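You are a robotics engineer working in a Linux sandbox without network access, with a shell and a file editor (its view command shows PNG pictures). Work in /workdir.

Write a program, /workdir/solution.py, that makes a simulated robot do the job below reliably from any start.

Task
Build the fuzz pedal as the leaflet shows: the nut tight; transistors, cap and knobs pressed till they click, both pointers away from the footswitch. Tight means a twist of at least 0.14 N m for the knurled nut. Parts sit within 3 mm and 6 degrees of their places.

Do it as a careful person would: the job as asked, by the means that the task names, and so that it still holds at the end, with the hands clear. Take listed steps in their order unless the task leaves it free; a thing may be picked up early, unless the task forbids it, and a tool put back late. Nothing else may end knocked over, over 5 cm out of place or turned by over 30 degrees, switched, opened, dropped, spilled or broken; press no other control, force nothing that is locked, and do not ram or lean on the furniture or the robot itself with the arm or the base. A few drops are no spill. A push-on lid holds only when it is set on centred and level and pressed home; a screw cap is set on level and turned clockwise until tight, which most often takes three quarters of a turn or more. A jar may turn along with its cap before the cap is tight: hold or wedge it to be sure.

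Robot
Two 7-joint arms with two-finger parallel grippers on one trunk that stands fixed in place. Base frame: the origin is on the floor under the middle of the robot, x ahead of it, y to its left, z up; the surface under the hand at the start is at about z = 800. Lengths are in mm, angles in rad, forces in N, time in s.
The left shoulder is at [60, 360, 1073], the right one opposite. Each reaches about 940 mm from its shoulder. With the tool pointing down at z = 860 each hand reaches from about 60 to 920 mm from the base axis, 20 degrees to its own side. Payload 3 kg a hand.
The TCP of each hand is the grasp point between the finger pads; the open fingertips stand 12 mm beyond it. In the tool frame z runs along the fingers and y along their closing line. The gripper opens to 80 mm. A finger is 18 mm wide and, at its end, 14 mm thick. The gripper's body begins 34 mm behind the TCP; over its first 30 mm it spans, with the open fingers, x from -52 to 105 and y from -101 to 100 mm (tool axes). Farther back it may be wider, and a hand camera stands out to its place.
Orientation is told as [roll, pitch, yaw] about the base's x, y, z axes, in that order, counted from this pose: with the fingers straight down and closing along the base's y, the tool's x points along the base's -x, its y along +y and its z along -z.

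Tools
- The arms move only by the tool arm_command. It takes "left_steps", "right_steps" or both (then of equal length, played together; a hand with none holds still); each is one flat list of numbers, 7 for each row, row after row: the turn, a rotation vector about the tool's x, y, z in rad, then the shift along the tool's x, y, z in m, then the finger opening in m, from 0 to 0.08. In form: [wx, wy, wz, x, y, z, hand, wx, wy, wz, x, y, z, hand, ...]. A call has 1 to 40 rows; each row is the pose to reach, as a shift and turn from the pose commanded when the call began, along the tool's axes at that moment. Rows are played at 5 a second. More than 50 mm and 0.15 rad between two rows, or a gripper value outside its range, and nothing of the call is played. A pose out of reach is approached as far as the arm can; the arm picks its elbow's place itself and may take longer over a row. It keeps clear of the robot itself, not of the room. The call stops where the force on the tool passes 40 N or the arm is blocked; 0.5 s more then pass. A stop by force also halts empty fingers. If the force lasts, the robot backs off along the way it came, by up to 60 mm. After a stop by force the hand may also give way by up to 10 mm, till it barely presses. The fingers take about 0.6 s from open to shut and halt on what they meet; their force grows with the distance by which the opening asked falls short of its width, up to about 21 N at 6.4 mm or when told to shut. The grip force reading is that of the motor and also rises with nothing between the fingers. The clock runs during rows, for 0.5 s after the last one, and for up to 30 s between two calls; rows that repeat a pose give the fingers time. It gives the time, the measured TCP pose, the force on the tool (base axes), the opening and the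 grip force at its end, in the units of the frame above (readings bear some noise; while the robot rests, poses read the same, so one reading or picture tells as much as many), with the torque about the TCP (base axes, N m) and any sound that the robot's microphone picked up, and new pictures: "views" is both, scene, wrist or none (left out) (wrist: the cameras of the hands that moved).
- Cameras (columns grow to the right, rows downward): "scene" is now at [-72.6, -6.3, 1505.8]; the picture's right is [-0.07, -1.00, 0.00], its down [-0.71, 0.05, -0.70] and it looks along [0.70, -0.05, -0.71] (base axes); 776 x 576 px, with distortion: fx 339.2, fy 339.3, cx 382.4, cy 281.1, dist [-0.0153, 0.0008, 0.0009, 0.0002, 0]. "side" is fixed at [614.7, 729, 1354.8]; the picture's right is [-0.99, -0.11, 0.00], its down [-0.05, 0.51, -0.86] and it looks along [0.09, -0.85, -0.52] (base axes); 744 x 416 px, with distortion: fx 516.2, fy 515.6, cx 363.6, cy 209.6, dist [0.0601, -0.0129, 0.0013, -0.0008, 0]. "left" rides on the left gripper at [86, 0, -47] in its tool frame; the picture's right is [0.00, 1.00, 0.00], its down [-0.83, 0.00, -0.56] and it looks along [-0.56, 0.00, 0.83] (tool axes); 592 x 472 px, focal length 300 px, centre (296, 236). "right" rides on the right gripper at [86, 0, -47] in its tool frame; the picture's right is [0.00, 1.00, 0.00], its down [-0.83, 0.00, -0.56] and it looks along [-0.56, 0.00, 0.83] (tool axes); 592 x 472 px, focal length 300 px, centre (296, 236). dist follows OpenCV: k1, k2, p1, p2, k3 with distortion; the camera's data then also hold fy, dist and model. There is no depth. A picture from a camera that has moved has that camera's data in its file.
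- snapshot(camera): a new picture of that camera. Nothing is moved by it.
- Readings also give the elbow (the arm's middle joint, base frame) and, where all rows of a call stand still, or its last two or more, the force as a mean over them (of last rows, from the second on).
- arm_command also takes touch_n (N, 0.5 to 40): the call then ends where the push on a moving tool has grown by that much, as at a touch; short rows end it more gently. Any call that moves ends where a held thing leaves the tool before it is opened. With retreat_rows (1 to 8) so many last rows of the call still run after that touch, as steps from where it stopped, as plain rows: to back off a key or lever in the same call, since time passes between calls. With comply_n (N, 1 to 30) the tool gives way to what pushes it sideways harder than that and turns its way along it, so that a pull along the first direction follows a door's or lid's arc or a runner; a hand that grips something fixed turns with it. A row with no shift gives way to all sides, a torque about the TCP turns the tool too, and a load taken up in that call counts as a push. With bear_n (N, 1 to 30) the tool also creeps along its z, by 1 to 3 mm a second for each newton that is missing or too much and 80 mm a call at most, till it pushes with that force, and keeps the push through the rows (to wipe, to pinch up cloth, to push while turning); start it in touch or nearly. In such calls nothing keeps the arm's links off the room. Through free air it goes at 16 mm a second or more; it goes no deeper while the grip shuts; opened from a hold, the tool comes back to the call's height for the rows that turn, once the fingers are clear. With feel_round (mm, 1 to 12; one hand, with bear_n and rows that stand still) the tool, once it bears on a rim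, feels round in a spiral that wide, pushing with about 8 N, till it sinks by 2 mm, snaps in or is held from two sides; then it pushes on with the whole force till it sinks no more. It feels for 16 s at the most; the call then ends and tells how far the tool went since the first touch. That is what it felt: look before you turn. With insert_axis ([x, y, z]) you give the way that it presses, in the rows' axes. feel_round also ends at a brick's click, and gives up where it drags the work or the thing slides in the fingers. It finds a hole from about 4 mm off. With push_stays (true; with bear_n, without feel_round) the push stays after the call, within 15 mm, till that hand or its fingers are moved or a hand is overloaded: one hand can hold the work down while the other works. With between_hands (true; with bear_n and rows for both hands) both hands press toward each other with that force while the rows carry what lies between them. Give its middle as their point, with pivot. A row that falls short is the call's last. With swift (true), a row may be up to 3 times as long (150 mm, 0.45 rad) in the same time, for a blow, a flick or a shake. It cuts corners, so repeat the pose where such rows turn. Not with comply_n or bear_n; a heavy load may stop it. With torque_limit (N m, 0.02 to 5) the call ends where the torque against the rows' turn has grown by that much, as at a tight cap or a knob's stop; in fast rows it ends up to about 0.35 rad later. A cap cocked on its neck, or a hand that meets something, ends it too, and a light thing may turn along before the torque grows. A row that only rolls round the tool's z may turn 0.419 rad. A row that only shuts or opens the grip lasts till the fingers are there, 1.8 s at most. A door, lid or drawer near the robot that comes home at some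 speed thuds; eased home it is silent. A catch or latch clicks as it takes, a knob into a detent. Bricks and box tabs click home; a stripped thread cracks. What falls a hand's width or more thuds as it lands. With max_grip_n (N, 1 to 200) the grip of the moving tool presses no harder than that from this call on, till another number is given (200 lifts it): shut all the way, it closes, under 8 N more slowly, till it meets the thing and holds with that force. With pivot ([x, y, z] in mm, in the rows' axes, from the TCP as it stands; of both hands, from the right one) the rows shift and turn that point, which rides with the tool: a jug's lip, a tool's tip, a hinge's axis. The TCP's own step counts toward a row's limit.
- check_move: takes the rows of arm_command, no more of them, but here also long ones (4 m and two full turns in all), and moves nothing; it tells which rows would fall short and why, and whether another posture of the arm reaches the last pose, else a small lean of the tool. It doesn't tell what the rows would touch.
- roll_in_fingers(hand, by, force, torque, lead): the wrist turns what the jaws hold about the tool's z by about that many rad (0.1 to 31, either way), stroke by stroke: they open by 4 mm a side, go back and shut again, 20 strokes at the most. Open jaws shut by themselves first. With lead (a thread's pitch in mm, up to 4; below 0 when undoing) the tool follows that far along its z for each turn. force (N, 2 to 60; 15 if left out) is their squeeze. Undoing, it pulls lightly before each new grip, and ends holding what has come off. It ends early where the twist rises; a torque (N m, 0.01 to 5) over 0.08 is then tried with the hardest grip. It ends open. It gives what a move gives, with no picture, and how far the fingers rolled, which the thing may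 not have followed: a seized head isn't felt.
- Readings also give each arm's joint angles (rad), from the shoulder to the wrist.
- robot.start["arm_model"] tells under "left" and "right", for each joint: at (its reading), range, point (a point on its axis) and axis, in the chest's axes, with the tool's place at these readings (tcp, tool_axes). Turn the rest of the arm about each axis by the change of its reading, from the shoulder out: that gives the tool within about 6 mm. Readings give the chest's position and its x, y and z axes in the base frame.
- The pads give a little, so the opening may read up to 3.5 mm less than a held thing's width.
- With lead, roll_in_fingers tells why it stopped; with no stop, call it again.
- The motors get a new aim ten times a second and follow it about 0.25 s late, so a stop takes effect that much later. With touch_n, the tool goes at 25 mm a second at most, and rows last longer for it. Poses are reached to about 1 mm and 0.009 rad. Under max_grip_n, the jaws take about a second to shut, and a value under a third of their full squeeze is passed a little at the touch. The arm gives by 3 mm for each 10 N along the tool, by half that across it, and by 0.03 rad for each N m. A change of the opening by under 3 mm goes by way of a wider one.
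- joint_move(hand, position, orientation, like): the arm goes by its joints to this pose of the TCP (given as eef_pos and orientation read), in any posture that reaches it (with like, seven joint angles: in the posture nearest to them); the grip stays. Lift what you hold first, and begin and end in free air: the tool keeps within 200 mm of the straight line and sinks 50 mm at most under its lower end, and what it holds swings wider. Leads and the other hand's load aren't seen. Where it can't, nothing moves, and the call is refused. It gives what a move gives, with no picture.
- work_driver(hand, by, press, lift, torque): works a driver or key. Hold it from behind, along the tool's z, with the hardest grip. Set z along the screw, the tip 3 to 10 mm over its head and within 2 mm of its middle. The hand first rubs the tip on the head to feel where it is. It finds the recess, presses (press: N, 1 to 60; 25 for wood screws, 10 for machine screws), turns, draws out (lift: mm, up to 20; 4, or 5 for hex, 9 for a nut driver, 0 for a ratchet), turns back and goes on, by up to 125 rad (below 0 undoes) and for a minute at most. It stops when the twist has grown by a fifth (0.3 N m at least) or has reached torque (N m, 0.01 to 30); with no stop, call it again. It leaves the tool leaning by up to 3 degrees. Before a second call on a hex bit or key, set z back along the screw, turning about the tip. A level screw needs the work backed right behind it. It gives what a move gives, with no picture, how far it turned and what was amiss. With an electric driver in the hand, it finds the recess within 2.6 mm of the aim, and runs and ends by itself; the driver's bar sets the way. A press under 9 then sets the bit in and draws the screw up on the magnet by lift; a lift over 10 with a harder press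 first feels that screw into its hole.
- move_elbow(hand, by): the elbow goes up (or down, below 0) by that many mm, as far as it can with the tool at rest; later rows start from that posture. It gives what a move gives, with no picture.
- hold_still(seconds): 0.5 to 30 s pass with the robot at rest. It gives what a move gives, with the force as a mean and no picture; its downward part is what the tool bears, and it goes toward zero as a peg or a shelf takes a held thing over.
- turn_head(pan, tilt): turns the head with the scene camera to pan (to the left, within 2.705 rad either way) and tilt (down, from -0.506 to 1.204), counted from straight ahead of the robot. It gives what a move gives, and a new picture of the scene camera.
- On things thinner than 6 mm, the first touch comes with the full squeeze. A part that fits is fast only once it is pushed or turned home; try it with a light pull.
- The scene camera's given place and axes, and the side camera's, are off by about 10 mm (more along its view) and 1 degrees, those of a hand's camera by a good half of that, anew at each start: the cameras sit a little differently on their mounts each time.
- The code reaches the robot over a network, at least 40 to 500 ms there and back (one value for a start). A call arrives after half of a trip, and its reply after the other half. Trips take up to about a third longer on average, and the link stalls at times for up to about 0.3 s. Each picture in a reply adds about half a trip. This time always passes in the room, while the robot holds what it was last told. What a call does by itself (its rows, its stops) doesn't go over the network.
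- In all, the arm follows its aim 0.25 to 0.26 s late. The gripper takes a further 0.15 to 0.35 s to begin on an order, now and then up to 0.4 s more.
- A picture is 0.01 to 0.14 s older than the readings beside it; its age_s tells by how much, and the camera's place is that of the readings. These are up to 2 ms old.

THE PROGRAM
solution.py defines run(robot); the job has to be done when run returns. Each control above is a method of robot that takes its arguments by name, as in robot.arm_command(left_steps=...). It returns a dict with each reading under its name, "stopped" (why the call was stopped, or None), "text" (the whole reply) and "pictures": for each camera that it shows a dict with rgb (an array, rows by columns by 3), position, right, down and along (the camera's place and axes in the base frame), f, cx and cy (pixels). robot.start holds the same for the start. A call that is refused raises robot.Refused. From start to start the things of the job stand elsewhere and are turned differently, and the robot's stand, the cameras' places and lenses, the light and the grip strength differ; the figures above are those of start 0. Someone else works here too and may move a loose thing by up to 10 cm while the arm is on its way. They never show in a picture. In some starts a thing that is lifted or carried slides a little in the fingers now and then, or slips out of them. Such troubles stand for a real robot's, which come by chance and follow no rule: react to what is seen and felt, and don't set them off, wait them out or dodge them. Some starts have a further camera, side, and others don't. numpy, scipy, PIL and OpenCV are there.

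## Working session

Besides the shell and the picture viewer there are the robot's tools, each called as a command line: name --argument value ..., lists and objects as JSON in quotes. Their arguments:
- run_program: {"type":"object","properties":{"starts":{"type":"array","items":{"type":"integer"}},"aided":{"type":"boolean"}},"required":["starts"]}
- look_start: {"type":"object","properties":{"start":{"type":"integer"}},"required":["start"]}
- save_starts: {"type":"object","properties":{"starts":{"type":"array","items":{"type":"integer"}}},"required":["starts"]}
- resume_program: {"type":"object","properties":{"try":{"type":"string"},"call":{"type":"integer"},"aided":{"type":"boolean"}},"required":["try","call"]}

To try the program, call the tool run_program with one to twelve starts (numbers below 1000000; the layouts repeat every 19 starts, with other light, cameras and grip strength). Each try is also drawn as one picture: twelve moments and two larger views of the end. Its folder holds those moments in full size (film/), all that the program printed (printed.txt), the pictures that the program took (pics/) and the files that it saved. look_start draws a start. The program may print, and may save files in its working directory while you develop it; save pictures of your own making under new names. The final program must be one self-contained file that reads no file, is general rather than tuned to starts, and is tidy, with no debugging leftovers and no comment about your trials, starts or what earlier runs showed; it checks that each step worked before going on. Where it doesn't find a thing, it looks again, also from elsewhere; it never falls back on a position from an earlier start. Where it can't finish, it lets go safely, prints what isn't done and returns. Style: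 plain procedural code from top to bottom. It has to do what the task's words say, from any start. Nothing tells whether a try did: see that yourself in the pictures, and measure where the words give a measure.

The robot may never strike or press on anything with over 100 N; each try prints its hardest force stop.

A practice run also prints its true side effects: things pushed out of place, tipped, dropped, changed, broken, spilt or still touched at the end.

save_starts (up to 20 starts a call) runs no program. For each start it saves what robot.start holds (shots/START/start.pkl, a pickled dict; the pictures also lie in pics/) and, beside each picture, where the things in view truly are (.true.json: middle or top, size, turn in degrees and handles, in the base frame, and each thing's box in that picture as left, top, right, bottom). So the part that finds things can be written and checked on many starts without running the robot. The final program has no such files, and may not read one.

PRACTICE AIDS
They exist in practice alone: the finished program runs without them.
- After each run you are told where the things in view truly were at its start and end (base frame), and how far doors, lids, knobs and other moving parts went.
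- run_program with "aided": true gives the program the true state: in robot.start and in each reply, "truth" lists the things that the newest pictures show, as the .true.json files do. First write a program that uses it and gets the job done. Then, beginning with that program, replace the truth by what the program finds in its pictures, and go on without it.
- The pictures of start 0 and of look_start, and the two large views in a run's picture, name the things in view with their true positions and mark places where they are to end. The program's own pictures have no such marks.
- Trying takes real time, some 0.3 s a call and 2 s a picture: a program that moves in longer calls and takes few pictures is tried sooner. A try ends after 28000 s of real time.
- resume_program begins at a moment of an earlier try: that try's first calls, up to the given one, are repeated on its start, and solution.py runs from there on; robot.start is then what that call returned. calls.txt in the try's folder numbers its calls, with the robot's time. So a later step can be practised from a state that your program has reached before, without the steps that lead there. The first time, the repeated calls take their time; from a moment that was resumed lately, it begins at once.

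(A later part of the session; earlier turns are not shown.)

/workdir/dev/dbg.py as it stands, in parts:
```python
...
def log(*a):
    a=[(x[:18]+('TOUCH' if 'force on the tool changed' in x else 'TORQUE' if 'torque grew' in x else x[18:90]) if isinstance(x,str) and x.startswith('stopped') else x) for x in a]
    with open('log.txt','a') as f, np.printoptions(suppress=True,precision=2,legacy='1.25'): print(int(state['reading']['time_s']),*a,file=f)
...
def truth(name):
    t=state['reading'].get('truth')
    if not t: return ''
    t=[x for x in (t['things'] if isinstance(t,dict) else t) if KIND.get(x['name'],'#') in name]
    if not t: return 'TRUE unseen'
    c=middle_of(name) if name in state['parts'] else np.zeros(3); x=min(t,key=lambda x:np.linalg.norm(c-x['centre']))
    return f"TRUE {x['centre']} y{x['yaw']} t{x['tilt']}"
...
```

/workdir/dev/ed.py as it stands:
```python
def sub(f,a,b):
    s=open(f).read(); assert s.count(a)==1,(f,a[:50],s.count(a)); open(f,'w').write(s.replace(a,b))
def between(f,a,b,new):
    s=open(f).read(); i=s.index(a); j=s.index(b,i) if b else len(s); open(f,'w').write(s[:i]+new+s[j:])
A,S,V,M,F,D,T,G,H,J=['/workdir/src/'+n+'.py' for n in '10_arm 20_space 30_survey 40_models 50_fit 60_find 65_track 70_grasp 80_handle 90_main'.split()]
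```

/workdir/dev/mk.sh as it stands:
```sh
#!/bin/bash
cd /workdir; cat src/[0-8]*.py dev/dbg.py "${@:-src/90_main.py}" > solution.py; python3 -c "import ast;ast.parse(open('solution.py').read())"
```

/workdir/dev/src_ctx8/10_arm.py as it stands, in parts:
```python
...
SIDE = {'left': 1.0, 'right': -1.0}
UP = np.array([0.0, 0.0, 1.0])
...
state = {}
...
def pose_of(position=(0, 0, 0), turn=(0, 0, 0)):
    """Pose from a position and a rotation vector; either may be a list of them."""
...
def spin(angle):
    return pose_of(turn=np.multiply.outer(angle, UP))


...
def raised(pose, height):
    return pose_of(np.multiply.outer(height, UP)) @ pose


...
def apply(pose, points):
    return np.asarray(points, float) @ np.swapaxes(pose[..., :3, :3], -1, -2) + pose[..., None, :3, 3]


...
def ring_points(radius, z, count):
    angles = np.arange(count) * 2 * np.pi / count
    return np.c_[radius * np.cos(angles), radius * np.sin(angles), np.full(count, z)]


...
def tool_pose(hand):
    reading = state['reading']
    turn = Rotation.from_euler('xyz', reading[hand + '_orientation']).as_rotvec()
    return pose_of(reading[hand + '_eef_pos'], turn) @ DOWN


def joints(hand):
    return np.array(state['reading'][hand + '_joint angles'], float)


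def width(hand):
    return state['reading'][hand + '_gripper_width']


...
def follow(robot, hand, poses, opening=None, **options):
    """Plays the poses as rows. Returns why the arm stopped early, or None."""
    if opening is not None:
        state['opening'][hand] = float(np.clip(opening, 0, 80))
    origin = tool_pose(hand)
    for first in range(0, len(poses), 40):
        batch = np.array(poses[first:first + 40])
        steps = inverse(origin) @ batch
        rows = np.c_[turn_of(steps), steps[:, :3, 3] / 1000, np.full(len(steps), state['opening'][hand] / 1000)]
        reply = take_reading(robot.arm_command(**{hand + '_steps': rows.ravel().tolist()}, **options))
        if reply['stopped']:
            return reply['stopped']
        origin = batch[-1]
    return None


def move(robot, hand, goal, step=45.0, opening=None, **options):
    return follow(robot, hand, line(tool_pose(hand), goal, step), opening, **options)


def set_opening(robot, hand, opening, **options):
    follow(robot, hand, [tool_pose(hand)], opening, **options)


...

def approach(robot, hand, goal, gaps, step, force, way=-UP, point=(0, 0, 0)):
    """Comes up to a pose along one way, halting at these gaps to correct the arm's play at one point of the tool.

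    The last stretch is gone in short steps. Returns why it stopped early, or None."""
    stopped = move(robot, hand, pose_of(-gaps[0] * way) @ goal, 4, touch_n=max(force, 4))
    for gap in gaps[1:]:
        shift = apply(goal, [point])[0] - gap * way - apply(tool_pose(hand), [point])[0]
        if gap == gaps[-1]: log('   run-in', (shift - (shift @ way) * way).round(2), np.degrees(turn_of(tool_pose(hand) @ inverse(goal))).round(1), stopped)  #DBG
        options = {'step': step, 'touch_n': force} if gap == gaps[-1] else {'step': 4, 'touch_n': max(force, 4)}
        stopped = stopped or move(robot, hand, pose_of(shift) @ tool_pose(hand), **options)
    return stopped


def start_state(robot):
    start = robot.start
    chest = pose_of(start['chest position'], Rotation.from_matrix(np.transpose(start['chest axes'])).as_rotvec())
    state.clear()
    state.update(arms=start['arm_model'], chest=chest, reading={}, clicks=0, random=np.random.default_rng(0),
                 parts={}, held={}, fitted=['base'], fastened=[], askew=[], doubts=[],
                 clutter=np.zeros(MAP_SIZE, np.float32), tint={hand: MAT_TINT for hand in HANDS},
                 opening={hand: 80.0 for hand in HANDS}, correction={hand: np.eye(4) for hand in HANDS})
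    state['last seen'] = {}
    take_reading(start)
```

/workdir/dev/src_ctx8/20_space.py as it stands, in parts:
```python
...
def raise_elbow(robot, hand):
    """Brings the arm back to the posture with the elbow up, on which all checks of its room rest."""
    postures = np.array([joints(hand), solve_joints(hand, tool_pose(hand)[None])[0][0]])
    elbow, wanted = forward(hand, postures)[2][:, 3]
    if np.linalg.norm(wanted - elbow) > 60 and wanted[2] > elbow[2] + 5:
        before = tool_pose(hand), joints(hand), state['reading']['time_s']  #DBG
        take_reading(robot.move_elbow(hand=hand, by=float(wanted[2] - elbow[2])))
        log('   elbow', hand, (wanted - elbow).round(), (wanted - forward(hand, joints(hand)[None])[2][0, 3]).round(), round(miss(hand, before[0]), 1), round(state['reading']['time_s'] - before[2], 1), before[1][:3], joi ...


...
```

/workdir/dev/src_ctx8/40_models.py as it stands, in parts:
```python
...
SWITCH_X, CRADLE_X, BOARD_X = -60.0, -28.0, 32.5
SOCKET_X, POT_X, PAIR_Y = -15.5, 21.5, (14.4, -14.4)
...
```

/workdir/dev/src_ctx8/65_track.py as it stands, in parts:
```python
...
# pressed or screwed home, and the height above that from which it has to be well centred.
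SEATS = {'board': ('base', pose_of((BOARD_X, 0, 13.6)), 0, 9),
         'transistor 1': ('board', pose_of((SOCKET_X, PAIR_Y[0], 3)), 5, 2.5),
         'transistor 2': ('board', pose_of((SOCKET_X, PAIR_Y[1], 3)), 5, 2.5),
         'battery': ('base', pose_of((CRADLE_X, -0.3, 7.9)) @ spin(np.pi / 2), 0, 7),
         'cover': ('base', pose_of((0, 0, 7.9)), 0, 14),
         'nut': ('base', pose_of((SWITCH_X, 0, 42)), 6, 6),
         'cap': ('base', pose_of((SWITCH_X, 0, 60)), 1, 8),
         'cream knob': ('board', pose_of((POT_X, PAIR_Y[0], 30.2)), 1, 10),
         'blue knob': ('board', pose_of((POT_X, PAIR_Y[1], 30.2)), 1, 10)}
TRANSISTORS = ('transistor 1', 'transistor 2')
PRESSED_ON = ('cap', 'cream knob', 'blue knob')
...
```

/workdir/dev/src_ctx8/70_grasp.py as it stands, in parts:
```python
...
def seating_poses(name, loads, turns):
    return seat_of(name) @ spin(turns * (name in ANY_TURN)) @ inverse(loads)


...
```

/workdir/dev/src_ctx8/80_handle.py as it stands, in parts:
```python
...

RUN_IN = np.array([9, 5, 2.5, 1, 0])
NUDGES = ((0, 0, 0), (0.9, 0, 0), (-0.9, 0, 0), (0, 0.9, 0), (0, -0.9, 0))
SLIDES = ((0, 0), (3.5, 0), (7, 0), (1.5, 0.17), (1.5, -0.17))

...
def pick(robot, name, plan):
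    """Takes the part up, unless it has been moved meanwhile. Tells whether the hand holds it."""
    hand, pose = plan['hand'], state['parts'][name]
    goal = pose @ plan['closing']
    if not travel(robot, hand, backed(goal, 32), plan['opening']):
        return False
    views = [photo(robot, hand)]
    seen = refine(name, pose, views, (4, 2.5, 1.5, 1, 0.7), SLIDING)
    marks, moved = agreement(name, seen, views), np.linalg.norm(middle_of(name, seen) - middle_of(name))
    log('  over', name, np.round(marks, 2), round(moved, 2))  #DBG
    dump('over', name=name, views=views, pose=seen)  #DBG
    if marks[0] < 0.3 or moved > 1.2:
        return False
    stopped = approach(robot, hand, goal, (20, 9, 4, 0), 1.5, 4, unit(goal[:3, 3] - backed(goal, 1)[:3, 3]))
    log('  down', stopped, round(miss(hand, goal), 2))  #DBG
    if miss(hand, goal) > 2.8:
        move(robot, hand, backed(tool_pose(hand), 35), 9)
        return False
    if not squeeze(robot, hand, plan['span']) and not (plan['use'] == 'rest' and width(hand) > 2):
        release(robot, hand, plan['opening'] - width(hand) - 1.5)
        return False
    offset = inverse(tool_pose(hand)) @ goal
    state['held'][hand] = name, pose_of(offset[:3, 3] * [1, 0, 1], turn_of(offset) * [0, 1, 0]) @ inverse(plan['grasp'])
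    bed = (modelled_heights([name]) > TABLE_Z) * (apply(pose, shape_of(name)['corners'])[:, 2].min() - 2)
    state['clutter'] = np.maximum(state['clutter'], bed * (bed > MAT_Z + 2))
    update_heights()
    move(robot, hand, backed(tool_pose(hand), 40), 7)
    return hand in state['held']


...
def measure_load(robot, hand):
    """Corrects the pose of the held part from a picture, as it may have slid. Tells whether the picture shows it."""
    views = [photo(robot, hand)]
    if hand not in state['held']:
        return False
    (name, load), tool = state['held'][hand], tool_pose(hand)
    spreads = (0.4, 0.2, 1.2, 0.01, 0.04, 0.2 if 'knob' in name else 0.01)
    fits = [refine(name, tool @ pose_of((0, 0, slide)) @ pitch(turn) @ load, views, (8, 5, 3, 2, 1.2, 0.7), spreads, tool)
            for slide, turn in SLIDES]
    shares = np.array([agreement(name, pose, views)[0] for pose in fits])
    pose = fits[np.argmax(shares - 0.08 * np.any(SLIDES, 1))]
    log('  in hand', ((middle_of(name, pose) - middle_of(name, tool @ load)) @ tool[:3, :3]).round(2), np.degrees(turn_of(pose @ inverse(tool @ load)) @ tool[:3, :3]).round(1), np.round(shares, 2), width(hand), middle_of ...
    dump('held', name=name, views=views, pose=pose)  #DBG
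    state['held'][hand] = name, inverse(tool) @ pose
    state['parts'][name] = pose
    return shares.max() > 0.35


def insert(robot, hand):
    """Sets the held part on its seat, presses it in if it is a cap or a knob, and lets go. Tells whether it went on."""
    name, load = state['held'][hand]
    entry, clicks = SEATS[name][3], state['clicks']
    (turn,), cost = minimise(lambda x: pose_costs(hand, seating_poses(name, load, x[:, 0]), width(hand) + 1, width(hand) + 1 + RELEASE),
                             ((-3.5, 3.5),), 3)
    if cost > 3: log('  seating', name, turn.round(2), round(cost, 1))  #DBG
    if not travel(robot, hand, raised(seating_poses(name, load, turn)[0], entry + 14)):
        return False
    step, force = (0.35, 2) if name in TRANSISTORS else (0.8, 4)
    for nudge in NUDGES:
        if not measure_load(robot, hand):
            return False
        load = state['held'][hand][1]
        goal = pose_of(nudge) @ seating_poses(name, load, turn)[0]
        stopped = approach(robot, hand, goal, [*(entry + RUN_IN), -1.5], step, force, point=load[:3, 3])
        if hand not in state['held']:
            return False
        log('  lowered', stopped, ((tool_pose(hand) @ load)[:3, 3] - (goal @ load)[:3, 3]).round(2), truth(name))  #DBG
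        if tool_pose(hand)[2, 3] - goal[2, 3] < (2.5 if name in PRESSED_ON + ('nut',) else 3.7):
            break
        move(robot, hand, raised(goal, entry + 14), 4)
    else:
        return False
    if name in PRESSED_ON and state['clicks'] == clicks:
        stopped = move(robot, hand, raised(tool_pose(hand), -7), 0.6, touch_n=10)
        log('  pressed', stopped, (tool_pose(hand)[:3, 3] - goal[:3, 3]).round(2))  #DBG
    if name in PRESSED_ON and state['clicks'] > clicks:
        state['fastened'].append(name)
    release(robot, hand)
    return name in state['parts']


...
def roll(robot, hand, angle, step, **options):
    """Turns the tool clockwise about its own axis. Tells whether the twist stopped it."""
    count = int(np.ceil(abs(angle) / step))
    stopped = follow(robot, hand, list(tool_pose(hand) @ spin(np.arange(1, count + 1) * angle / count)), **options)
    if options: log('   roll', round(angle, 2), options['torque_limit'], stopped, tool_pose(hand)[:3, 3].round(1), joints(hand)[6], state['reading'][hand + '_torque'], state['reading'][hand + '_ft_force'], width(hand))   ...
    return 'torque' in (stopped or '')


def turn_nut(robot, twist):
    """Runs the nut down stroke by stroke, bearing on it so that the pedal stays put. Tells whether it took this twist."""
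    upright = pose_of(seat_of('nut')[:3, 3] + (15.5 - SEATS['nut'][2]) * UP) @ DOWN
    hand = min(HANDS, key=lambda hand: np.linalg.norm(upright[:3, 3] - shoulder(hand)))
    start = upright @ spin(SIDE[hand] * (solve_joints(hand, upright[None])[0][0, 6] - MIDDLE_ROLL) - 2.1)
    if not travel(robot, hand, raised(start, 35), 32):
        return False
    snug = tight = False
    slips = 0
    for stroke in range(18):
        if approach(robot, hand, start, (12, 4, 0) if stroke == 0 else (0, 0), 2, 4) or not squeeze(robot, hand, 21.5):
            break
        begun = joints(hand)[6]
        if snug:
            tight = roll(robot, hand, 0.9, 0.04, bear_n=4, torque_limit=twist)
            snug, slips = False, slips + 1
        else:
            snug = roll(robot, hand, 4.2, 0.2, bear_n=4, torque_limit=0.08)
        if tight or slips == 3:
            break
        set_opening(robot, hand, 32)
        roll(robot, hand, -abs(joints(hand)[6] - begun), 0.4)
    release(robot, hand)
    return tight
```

```bash
cd /workdir; cat > /tmp/e.py <<'E'
exec(open('/workdir/dev/ed.py').read())
between(A,'def approach(','def start_state','''def approach(robot, hand, goal, gaps, step, force, way=-UP, point=(0, 0, 0)):
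    """Comes up to a pose along one way, halting at these gaps to average out the arm's play at one point of the tool.

    The last stretch is gone in short steps. Returns why it stopped early, or None."""
    stopped = move(robot, hand, pose_of(-gaps[0] * way) @ goal, 4, touch_n=max(force, 4))
    for count, gap in enumerate(gaps[1:], 2):
        error = apply(goal, [point])[0] - apply(tool_pose(hand), [point])[0]
        shift = (error @ way - gap) * way + (error - (error @ way) * way) / count
        options = {'step': step, 'touch_n': force} if count == len(gaps) else {'step': 4, 'touch_n': max(force, 4)}
        stopped = stopped or move(robot, hand, pose_of(shift) @ tool_pose(hand), **options)
    return stopped


''')
sub(A,"""        if reply['stopped']:
            return""","""        if 'limit' in (reply['stopped'] or '') or 'block' in (reply['stopped'] or ''): log('  HARD', hand, reply['stopped'][8:150], tool_pose(hand)[:3, 3].round(), reply[hand + '_ft_force'], width(hand))  #DBG
        if reply['stopped']:
            return""")
sub(S,"by=float(wanted[2] - elbow[2])))","by=float(wanted[2] - elbow[2] + 20)))")
sub(T,"'board': ('base', pose_of((BOARD_X, 0, 13.6)), 0, 9)","'board': ('base', pose_of((BOARD_X, 0, 14.1)), 0, 9)")
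sub(T,"pose_of((POT_X, PAIR_Y[0], 30.2))","pose_of((POT_X, PAIR_Y[0], 29.9))")
sub(T,"pose_of((POT_X, PAIR_Y[1], 30.2))","pose_of((POT_X, PAIR_Y[1], 29.9))")
sub(H,"""RUN_IN = np.array([9, 5, 2.5, 1, 0])
NUDGES = ((0, 0, 0), (0.9, 0, 0), (-0.9, 0, 0), (0, 0.9, 0), (0, -0.9, 0))
""","""RUN_IN = np.array([7, 2.5, 0])
NUDGES = [np.vstack([np.zeros((2, 3)), apply(spin(turn), ring_points(radius, 0, 4))]) for radius, turn in ((0.7, 0), (1.2, 0.8), (1.0, 0))]
""")
sub(H,"moved > 1.2","moved > 2")
between(H,"    step, force = (0.35, 2) if name in TRANSISTORS","    if name in PRESSED_ON and state['clicks'] == clicks:",'''    for nudges in NUDGES:
        if not measure_load(robot, hand):
            return False
        goal = seating_poses(name, state['held'][hand][1], turn)[0]
        gap = feel_for_seat(robot, hand, goal, nudges)
        if hand not in state['held']:
            return False
        if gap < (2.5 if name in PRESSED_ON + ('nut',) else 3.5):
            break
        move(robot, hand, raised(goal, entry + 14), 4)
    else:
        return False
''')
sub(H,"def insert(robot, hand):",'''def feel_for_seat(robot, hand, goal, nudges):
    """Lowers the held part till it touches. Where that is on a rim, lifts it a little and tries beside.

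    Returns how far above the goal it ends."""
    name, load = state['held'][hand]
    step, force, near = (0.35, 2, 1.2) if name in TRANSISTORS else (0.8, 4, 2.5)
    stopped = approach(robot, hand, goal, [*(SEATS[name][3] + RUN_IN), -1.5], step, force, point=load[:3, 3])
    log('  lowered', stopped, ((tool_pose(hand) @ load)[:3, 3] - (goal @ load)[:3, 3]).round(2), truth(name))  #DBG
    for nudge in nudges:
        gap = tool_pose(hand)[2, 3] - goal[2, 3]
        if gap < near or hand not in state['held']:
            break
        move(robot, hand, pose_of(nudge) @ raised(goal, gap + 2))
        stopped = move(robot, hand, raised(tool_pose(hand), -gap - 3.5), step, touch_n=force)
        log('  peck', stopped, ((tool_pose(hand) @ load)[:3, 3] - (goal @ load)[:3, 3]).round(2), truth(name))  #DBG
    return tool_pose(hand)[2, 3] - goal[2, 3]


def insert(robot, hand):''')
sub(H,"""        set_opening(robot, hand, 32)
        roll(robot, hand, -abs(joints(hand)[6] - begun), 0.4)
""","""        follow(robot, hand, [tool_pose(hand)] * 3, 32)
        for _ in range(3):
            if abs(joints(hand)[6] - begun) > 0.2:
                roll(robot, hand, SIDE[hand] * (joints(hand)[6] - begun), 0.3)
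""")
sub(H,"spreads = (0.4, 0.2, 1.2, 0.01, 0.04, 0.2 if 'knob' in name else 0.01)","spreads = (0.4, 0.2, 1.2, 0.04 if name == 'cover' else 0.01, 0.04, 0.2 if 'knob' in name else 0.01)")
E
python3 /tmp/e.py; W=170 dev/L 034_start138 'elbow\|grip' | sed -n '140,260p' | awk '!/ roll/ || c++<7 || /TORQUE/'
```

```text
1182 roll 4.2 0.08 None [605.3 49.2 869.8] -2.592 [0.04, 0.02, 0.01] [-3.9, -0.3, 5.1] 20.5
1188 run-in [0.23 0.03 0. ] [-0.2 -0. -0.2] None
1198 roll 4.2 0.08 None [605.3 48.8 868.9] -2.573 [-0.02, 0.06, 0.02] [-4.0, -0.9, 3.1] 20.6
1204 run-in [0.03 0.93 0. ] [ 0.2 0.2 -0.3] None
1214 roll 4.2 0.08 None [604.8 49.2 869.3] -2.566 [0.03, 0.05, 0.05] [-5.2, 0.9, 4.6] 21.2
1220 run-in [-0.27 -0.27 0. ] [ 0.1 -0.1 -0.2] None
1231 roll 4.2 0.08 None [605.5 49. 868.7] -2.552 [-0.04, 0.04, 0.02] [-0.9, -1.1, 3.4] 20.3
1236 run-in [0.03 0.73 0. ] [-0.2 0.1 -0.3] None
1246 roll 4.2 0.08 None [605.4 49.1 868.3] -2.552 [0.01, 0.06, 0.03] [-0.8, -0.7, 4.0] 20.8
1254 run-in [ 0.23 -0.87 0. ] [-0.2 -0.2 35.1] None
1260 roll 4.2 0.08 None [605.3 48.3 868.8] -3.644 [-0.03, -0.03, 0.0] [-0.1, -0.9, 0.4] 21.1
1262 run-in [0.33 0.83 0. ] [-0.1 -0.2 35.1] None
1269 roll 4.2 0.08 None [605.6 49.7 869.7] -3.646 [-0.01, -0.02, -0.02] [0.3, 1.3, 0.5] 21.2
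1271 run-in [ 0.03 -0.57 0. ] [-0.1 -0.2 35.1] None
1279 run-in [ 0.13 -0.47 0. ] [-0.1 -0.2 35.2] None
1287 run-in [-0.37 0.43 0. ] [-0.1 -0.1 35.2] None
1295 run-in [-0.97 -0.27 0. ] [-0.1 -0.1 35.2] None
1304 run-in [-0.47 -0.97 0. ] [ 0.1 -0.1 35.6] None
1313 run-in [-0.67 -0.27 0. ] [-0.1 -0.1 35.1] None
1321 run-in [-0.57 -0.07 0. ] [ 0.1 -0.2 35.1] None
1329 run-in [-0.27 0.33 0. ] [-0.1 -0.1 35.1] None
1337 run-in [ 0.13 -0.27 0. ] [-0.1 -0.1 35.1] None
1345 run-in [ 0.03 -0.17 0. ] [ 0.1 -0.2 35.1] None
1355 run-in [-0.57 -0.37 0. ] [-0.1 -0.1 35.1] None
1396 assembly 0.82 [0.2 0.9 0. ] [665.8 49.4 812. ] 0.6 TRUE [665.0, 48.0, 846.0] y-90.0 t0
1396 inspect nut [-0.1 -0.3 -3.2] [-0.4 0.6 -0.9] [ 0.84 0.43 232.53] True TRUE [605.0, 49.0, 862.0] y-115.0 t0
1396 STEP tighten_nut nut 1
1412 run-in [ 0.52 -0.09 0. ] [ 0.2 0.4 -0.2] None
1427 run-in [-0.18 0.71 0. ] [-0.2 -0. -0.2] None
1444 run-in [-0.28 0.71 0. ] [ 0.2 0.1 -0.3] None
1459 run-in [ 0.12 -0.09 0. ] [ 0.1 0.1 -0.4] None
1468 roll 4.2 0.08 stopped in row 21 TORQUE [605.1 49.2 869.3] -2.536 [0.0, -0.02, 0.05] [-0.8, -0.6, 0.3] 21.2
1474 run-in [ 0.42 -0.19 0. ] [ 0. 0. -0.3] None
1484 roll 0.9 0.16999999999999998 stopped in row 7 (TORQUE [604.7 48.9 869.3] 1.044 [0.03, -0.03, -0.08] [0.8, 0.7, -0.2] 20.5
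1499 assembly 0.79 [-0.2 0.7 0.2] [665.4 50. 812. ] -0.7 TRUE [665.0, 48.0, 846.0] y-91.0 t0
1499 inspect nut [-0.3 -0.4 -5.7] [ 0.4 1.5 -5.2] [ 0.81 0.59 291.62] True TRUE [605.0, 49.0, 859.0] y-6.0 t0
1499 STEP fit_part cap 0
1515 locate cap [618. 137.2 818.4] tilt 0 yaw -14.4 [ 0.78 0.88 390.52] off [-0.5 0.7 -1.2] TRUE [618.0, 137.0, 818.0] y-1.0 t0
1515 plan cap ('left', 'seat', 0.2, 22, 36, 1)
1531 over cap [ 0.75 0.89 97.58] 0.17
1535 run-in [-0.18 1.18 -0. ] [ 0. 0.2 -0.2] None
1537 down None 1.16
1550 in hand [ 0.2 -0.03 0.28] [ 0.1 -1.7 0. ] [0.78 0.75 0.32 0.75 0.66] 21.0 [605.2 49.8 900.9] TRUE [605.0, 50.0, 901.0] y-106.0 t1
1556 run-in [-0.16 -0.26 0. ] [-0.2 0.3 -0.1] None
1559 lowered None [-0.53 -0.16 -0.3 ] TRUE [605.0, 50.0, 880.0] y-106.0 t2
1561 heard: snap
1561 pressed stopped in row 7 (TOUCH [-0.67 -0.28 -1.6 ]
1575 assembly 0.83 [ 0.1 -0.1 -0.3] [665.8 48.5 812.1] -1.0 TRUE [665.0, 48.0, 846.0] y-91.0 t0
1575 inspect cap [-0.4 -0. -0.7] [ -1. 0.4 -120.2] [ 0.76 0.75 320.41] True TRUE [605.0, 49.0, 878.0] y-106.0 t0
1575 STEP fit_part cream knob 0
1591 locate cream knob [783. 318.1 808.5] tilt 0 yaw 163.1 [ 0.72 0.75 430.87] off [-0.3 0.1 0. ] TRUE [783.0, 318.0, 808.0] y73.0 t0
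1591 plan cream knob ('left', 'seat', 0.3, 19.8, 34, 0)
1607 over cream knob [ 0.68 0.47 60.78] 0.44
1611 run-in [0.09 0.22 0. ] [0.1 0.1 0. ] None
1612 down None 1.16
1631 in hand [ 0.21 -0.1 -0.05] [ 0. -1.6 1.1] [0.63 0.24 0.29 0.63 0.5 ] 18.5 [719.2 63.1 889.3] TRUE [719.0, 63.0, 889.0] y-92.0 t0
1637 run-in [-0.1 -0.1 0. ] [ 0.1 -0. 0.1] None
1639 lowered stopped in row 6 (TOUCH [ 0.32 -0.77 7.17] TRUE [720.0, 63.0, 873.0] y-90.0 t1
1640 in hand [0.2 0.08 0.33] [ 0.1 0.1 -0.9] [0.64 0.46 0.25 0.69 0.5 ] 18.5 [719.9 62.3 888.6] TRUE [720.0, 63.0, 889.0] y-90.0 t2
1646 run-in [-0.17 0.46 0. ] [-0. 0.2 -0.2] None
1650 heard: snap
1650 lowered stopped in row 15 TOUCH [-0.85 0.25 -0.55] TRUE [720.0, 64.0, 865.0] y-92.0 t2
1670 assembly 0.68 [-0.2 0.4 0. ] [665.6 49.1 812.1] -0.3 TRUE [665.0, 48.0, 846.0] y-91.0 t0
1670 inspect cream knob [-0.4 -0.8 -0.4] [-2.7 -2.4 -3.5] [ 0.7 0.6 332.88] True TRUE [719.0, 63.0, 864.0] y-91.0 t0
1670 STEP fit_part blue knob 0
1687 locate blue knob [726.2 328.9 808.5] tilt 0 yaw -0.1 [ 0.64 0.87 449.27] off [-0.3 0.1 -0. ] TRUE [726.0, 329.0, 808.0] y-89.0 t0
1687 plan blue knob ('left', 'seat', 0.3, 19.8, 34, 1)
1695 over blue knob [ 0.78 0.89 140.44] 0.13
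1699 run-in [0.05 0.63 0. ] [0.1 0.2 0.1] None
1701 down None 0.85
1712 in hand [ 0.18 -0.04 -0.29] [ 0. 0.2 -0.9] [0.65 0.35 0.27 0.43 0.51] 18.1 [719.3 35.2 889.3] TRUE [719.0, 35.0, 889.0] y-91.0 t0
1718 run-in [0.08 0.42 0. ] [ 0.2 -0.1 0.4] None
1721 heard: snap
1721 lowered None [ 0.38 0.88 -0.44] TRUE [720.0, 34.0, 864.0] y-91.0 t0
1735 assembly 0.82 [ 0.4 -0.2 -0.3] [665.9 48.8 812. ] -1.0 TRUE [665.0, 48.0, 846.0] y-91.0 t0
1735 inspect blue knob [ 0.2 0.1 -1. ] [ 0.2 -1.4 0.5] [ 0.77 0.88 515.36] True TRUE [720.0, 34.0, 864.0] y-91.0 t0
1745 END None []
```

```bash
cd /workdir; cat > /tmp/e.py <<'E'
exec(open('/workdir/dev/ed.py').read())
sub(H,"""    Returns how far above the goal it ends.\"\"\"
    name, load = state['held'][hand]
""","""    Returns how far above the goal it ends; nothing once it has clicked.\"\"\"
    (name, load), clicks = state['held'][hand], state['clicks']
""")
sub(H,"if gap < near or hand not in state['held']:","if gap < near or hand not in state['held'] or state['clicks'] > clicks:")
sub(H,"    return tool_pose(hand)[2, 3] - goal[2, 3]\n","    return (tool_pose(hand)[2, 3] - goal[2, 3]) * (state['clicks'] == clicks)\n")
E
python3 /tmp/e.py; dev/mk.sh; python3 -m pyflakes solution.py 2>&1 | head; cat > dev/names.py <<'E'
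import ast,builtins,sys,symtable
src=open(sys.argv[1] if len(sys.argv)>1 else '/workdir/solution.py').read()
top=symtable.symtable(src,'s','exec'); G={s.get_name() for s in top.get_symbols() if s.is_assigned() or s.is_imported() or s.is_namespace()}|set(dir(builtins))
used=set()
def walk(t):
    for s in t.get_symbols():
        if s.is_referenced() and (s.is_global() or t is top):
            used.add(s.get_name())
            if s.get_name() not in G: print('undefined',s.get_name(),'in',t.get_name())
        if t is not top and s.is_local() and not s.is_referenced() and s.get_name() not in('_','.0') and not any(s.get_name() in [x.get_name() for x in c.get_symbols() if x.is_free()] for c in t.get_children()): print('unused',s.get_name(),'in',t.get_name())
    for c in t.get_children(): walk(c)
walk(top); print('unused globals',sorted(G-set(dir(builtins))-used))
E
python3 dev/names.py; python3 -c "
exec(open('solution.py').read()); print(np.round(NUDGES,1).tolist())"
```

```text
python3.13: No module named pyflakes
unused step in box_points
unused index in room_under
unused axes in arm_room
unused elbow in arm_room
unused level in travel
unused robot in stereo_pair
unused distances in stereo_pair
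unused rays in calibrate
unused rays2 in calibrate
unused name in in_sight
unused total in colour_spots
unused seen in colour_spots
unused inside in colour_spots
unused points in find_mat
unused shown in edge_and_colour_maps
unused score in search
unused points in best_views
unused spreads in measure_load
unused attempt in look_again
unused globals ['os', 'restore', 'run']
[[[0.0, 0.0, 0.0], [0.0, 0.0, 0.0], [0.7, 0.0, 0.0], [0.0, 0.7, 0.0], [-0.7, 0.0, 0.0], [-0.0, -0.7, 0.0]], [[0.0, 0.0, 0.0], [0.0, 0.0, 0.0], [0.8, 0.9, 0.0], [-0.9, 0.8, 0.0], [-0.8, -0.9, 0.0], [0.9, -0.8, 0.0]], [[0.0, 0.0, 0.0], [0.0, 0.0, 0.0], [1.0, 0.0, 0.0], [0.0, 1.0, 0.0], [-1.0, 0.0, 0.0], [-0.0, -1.0, 0.0]]]
```

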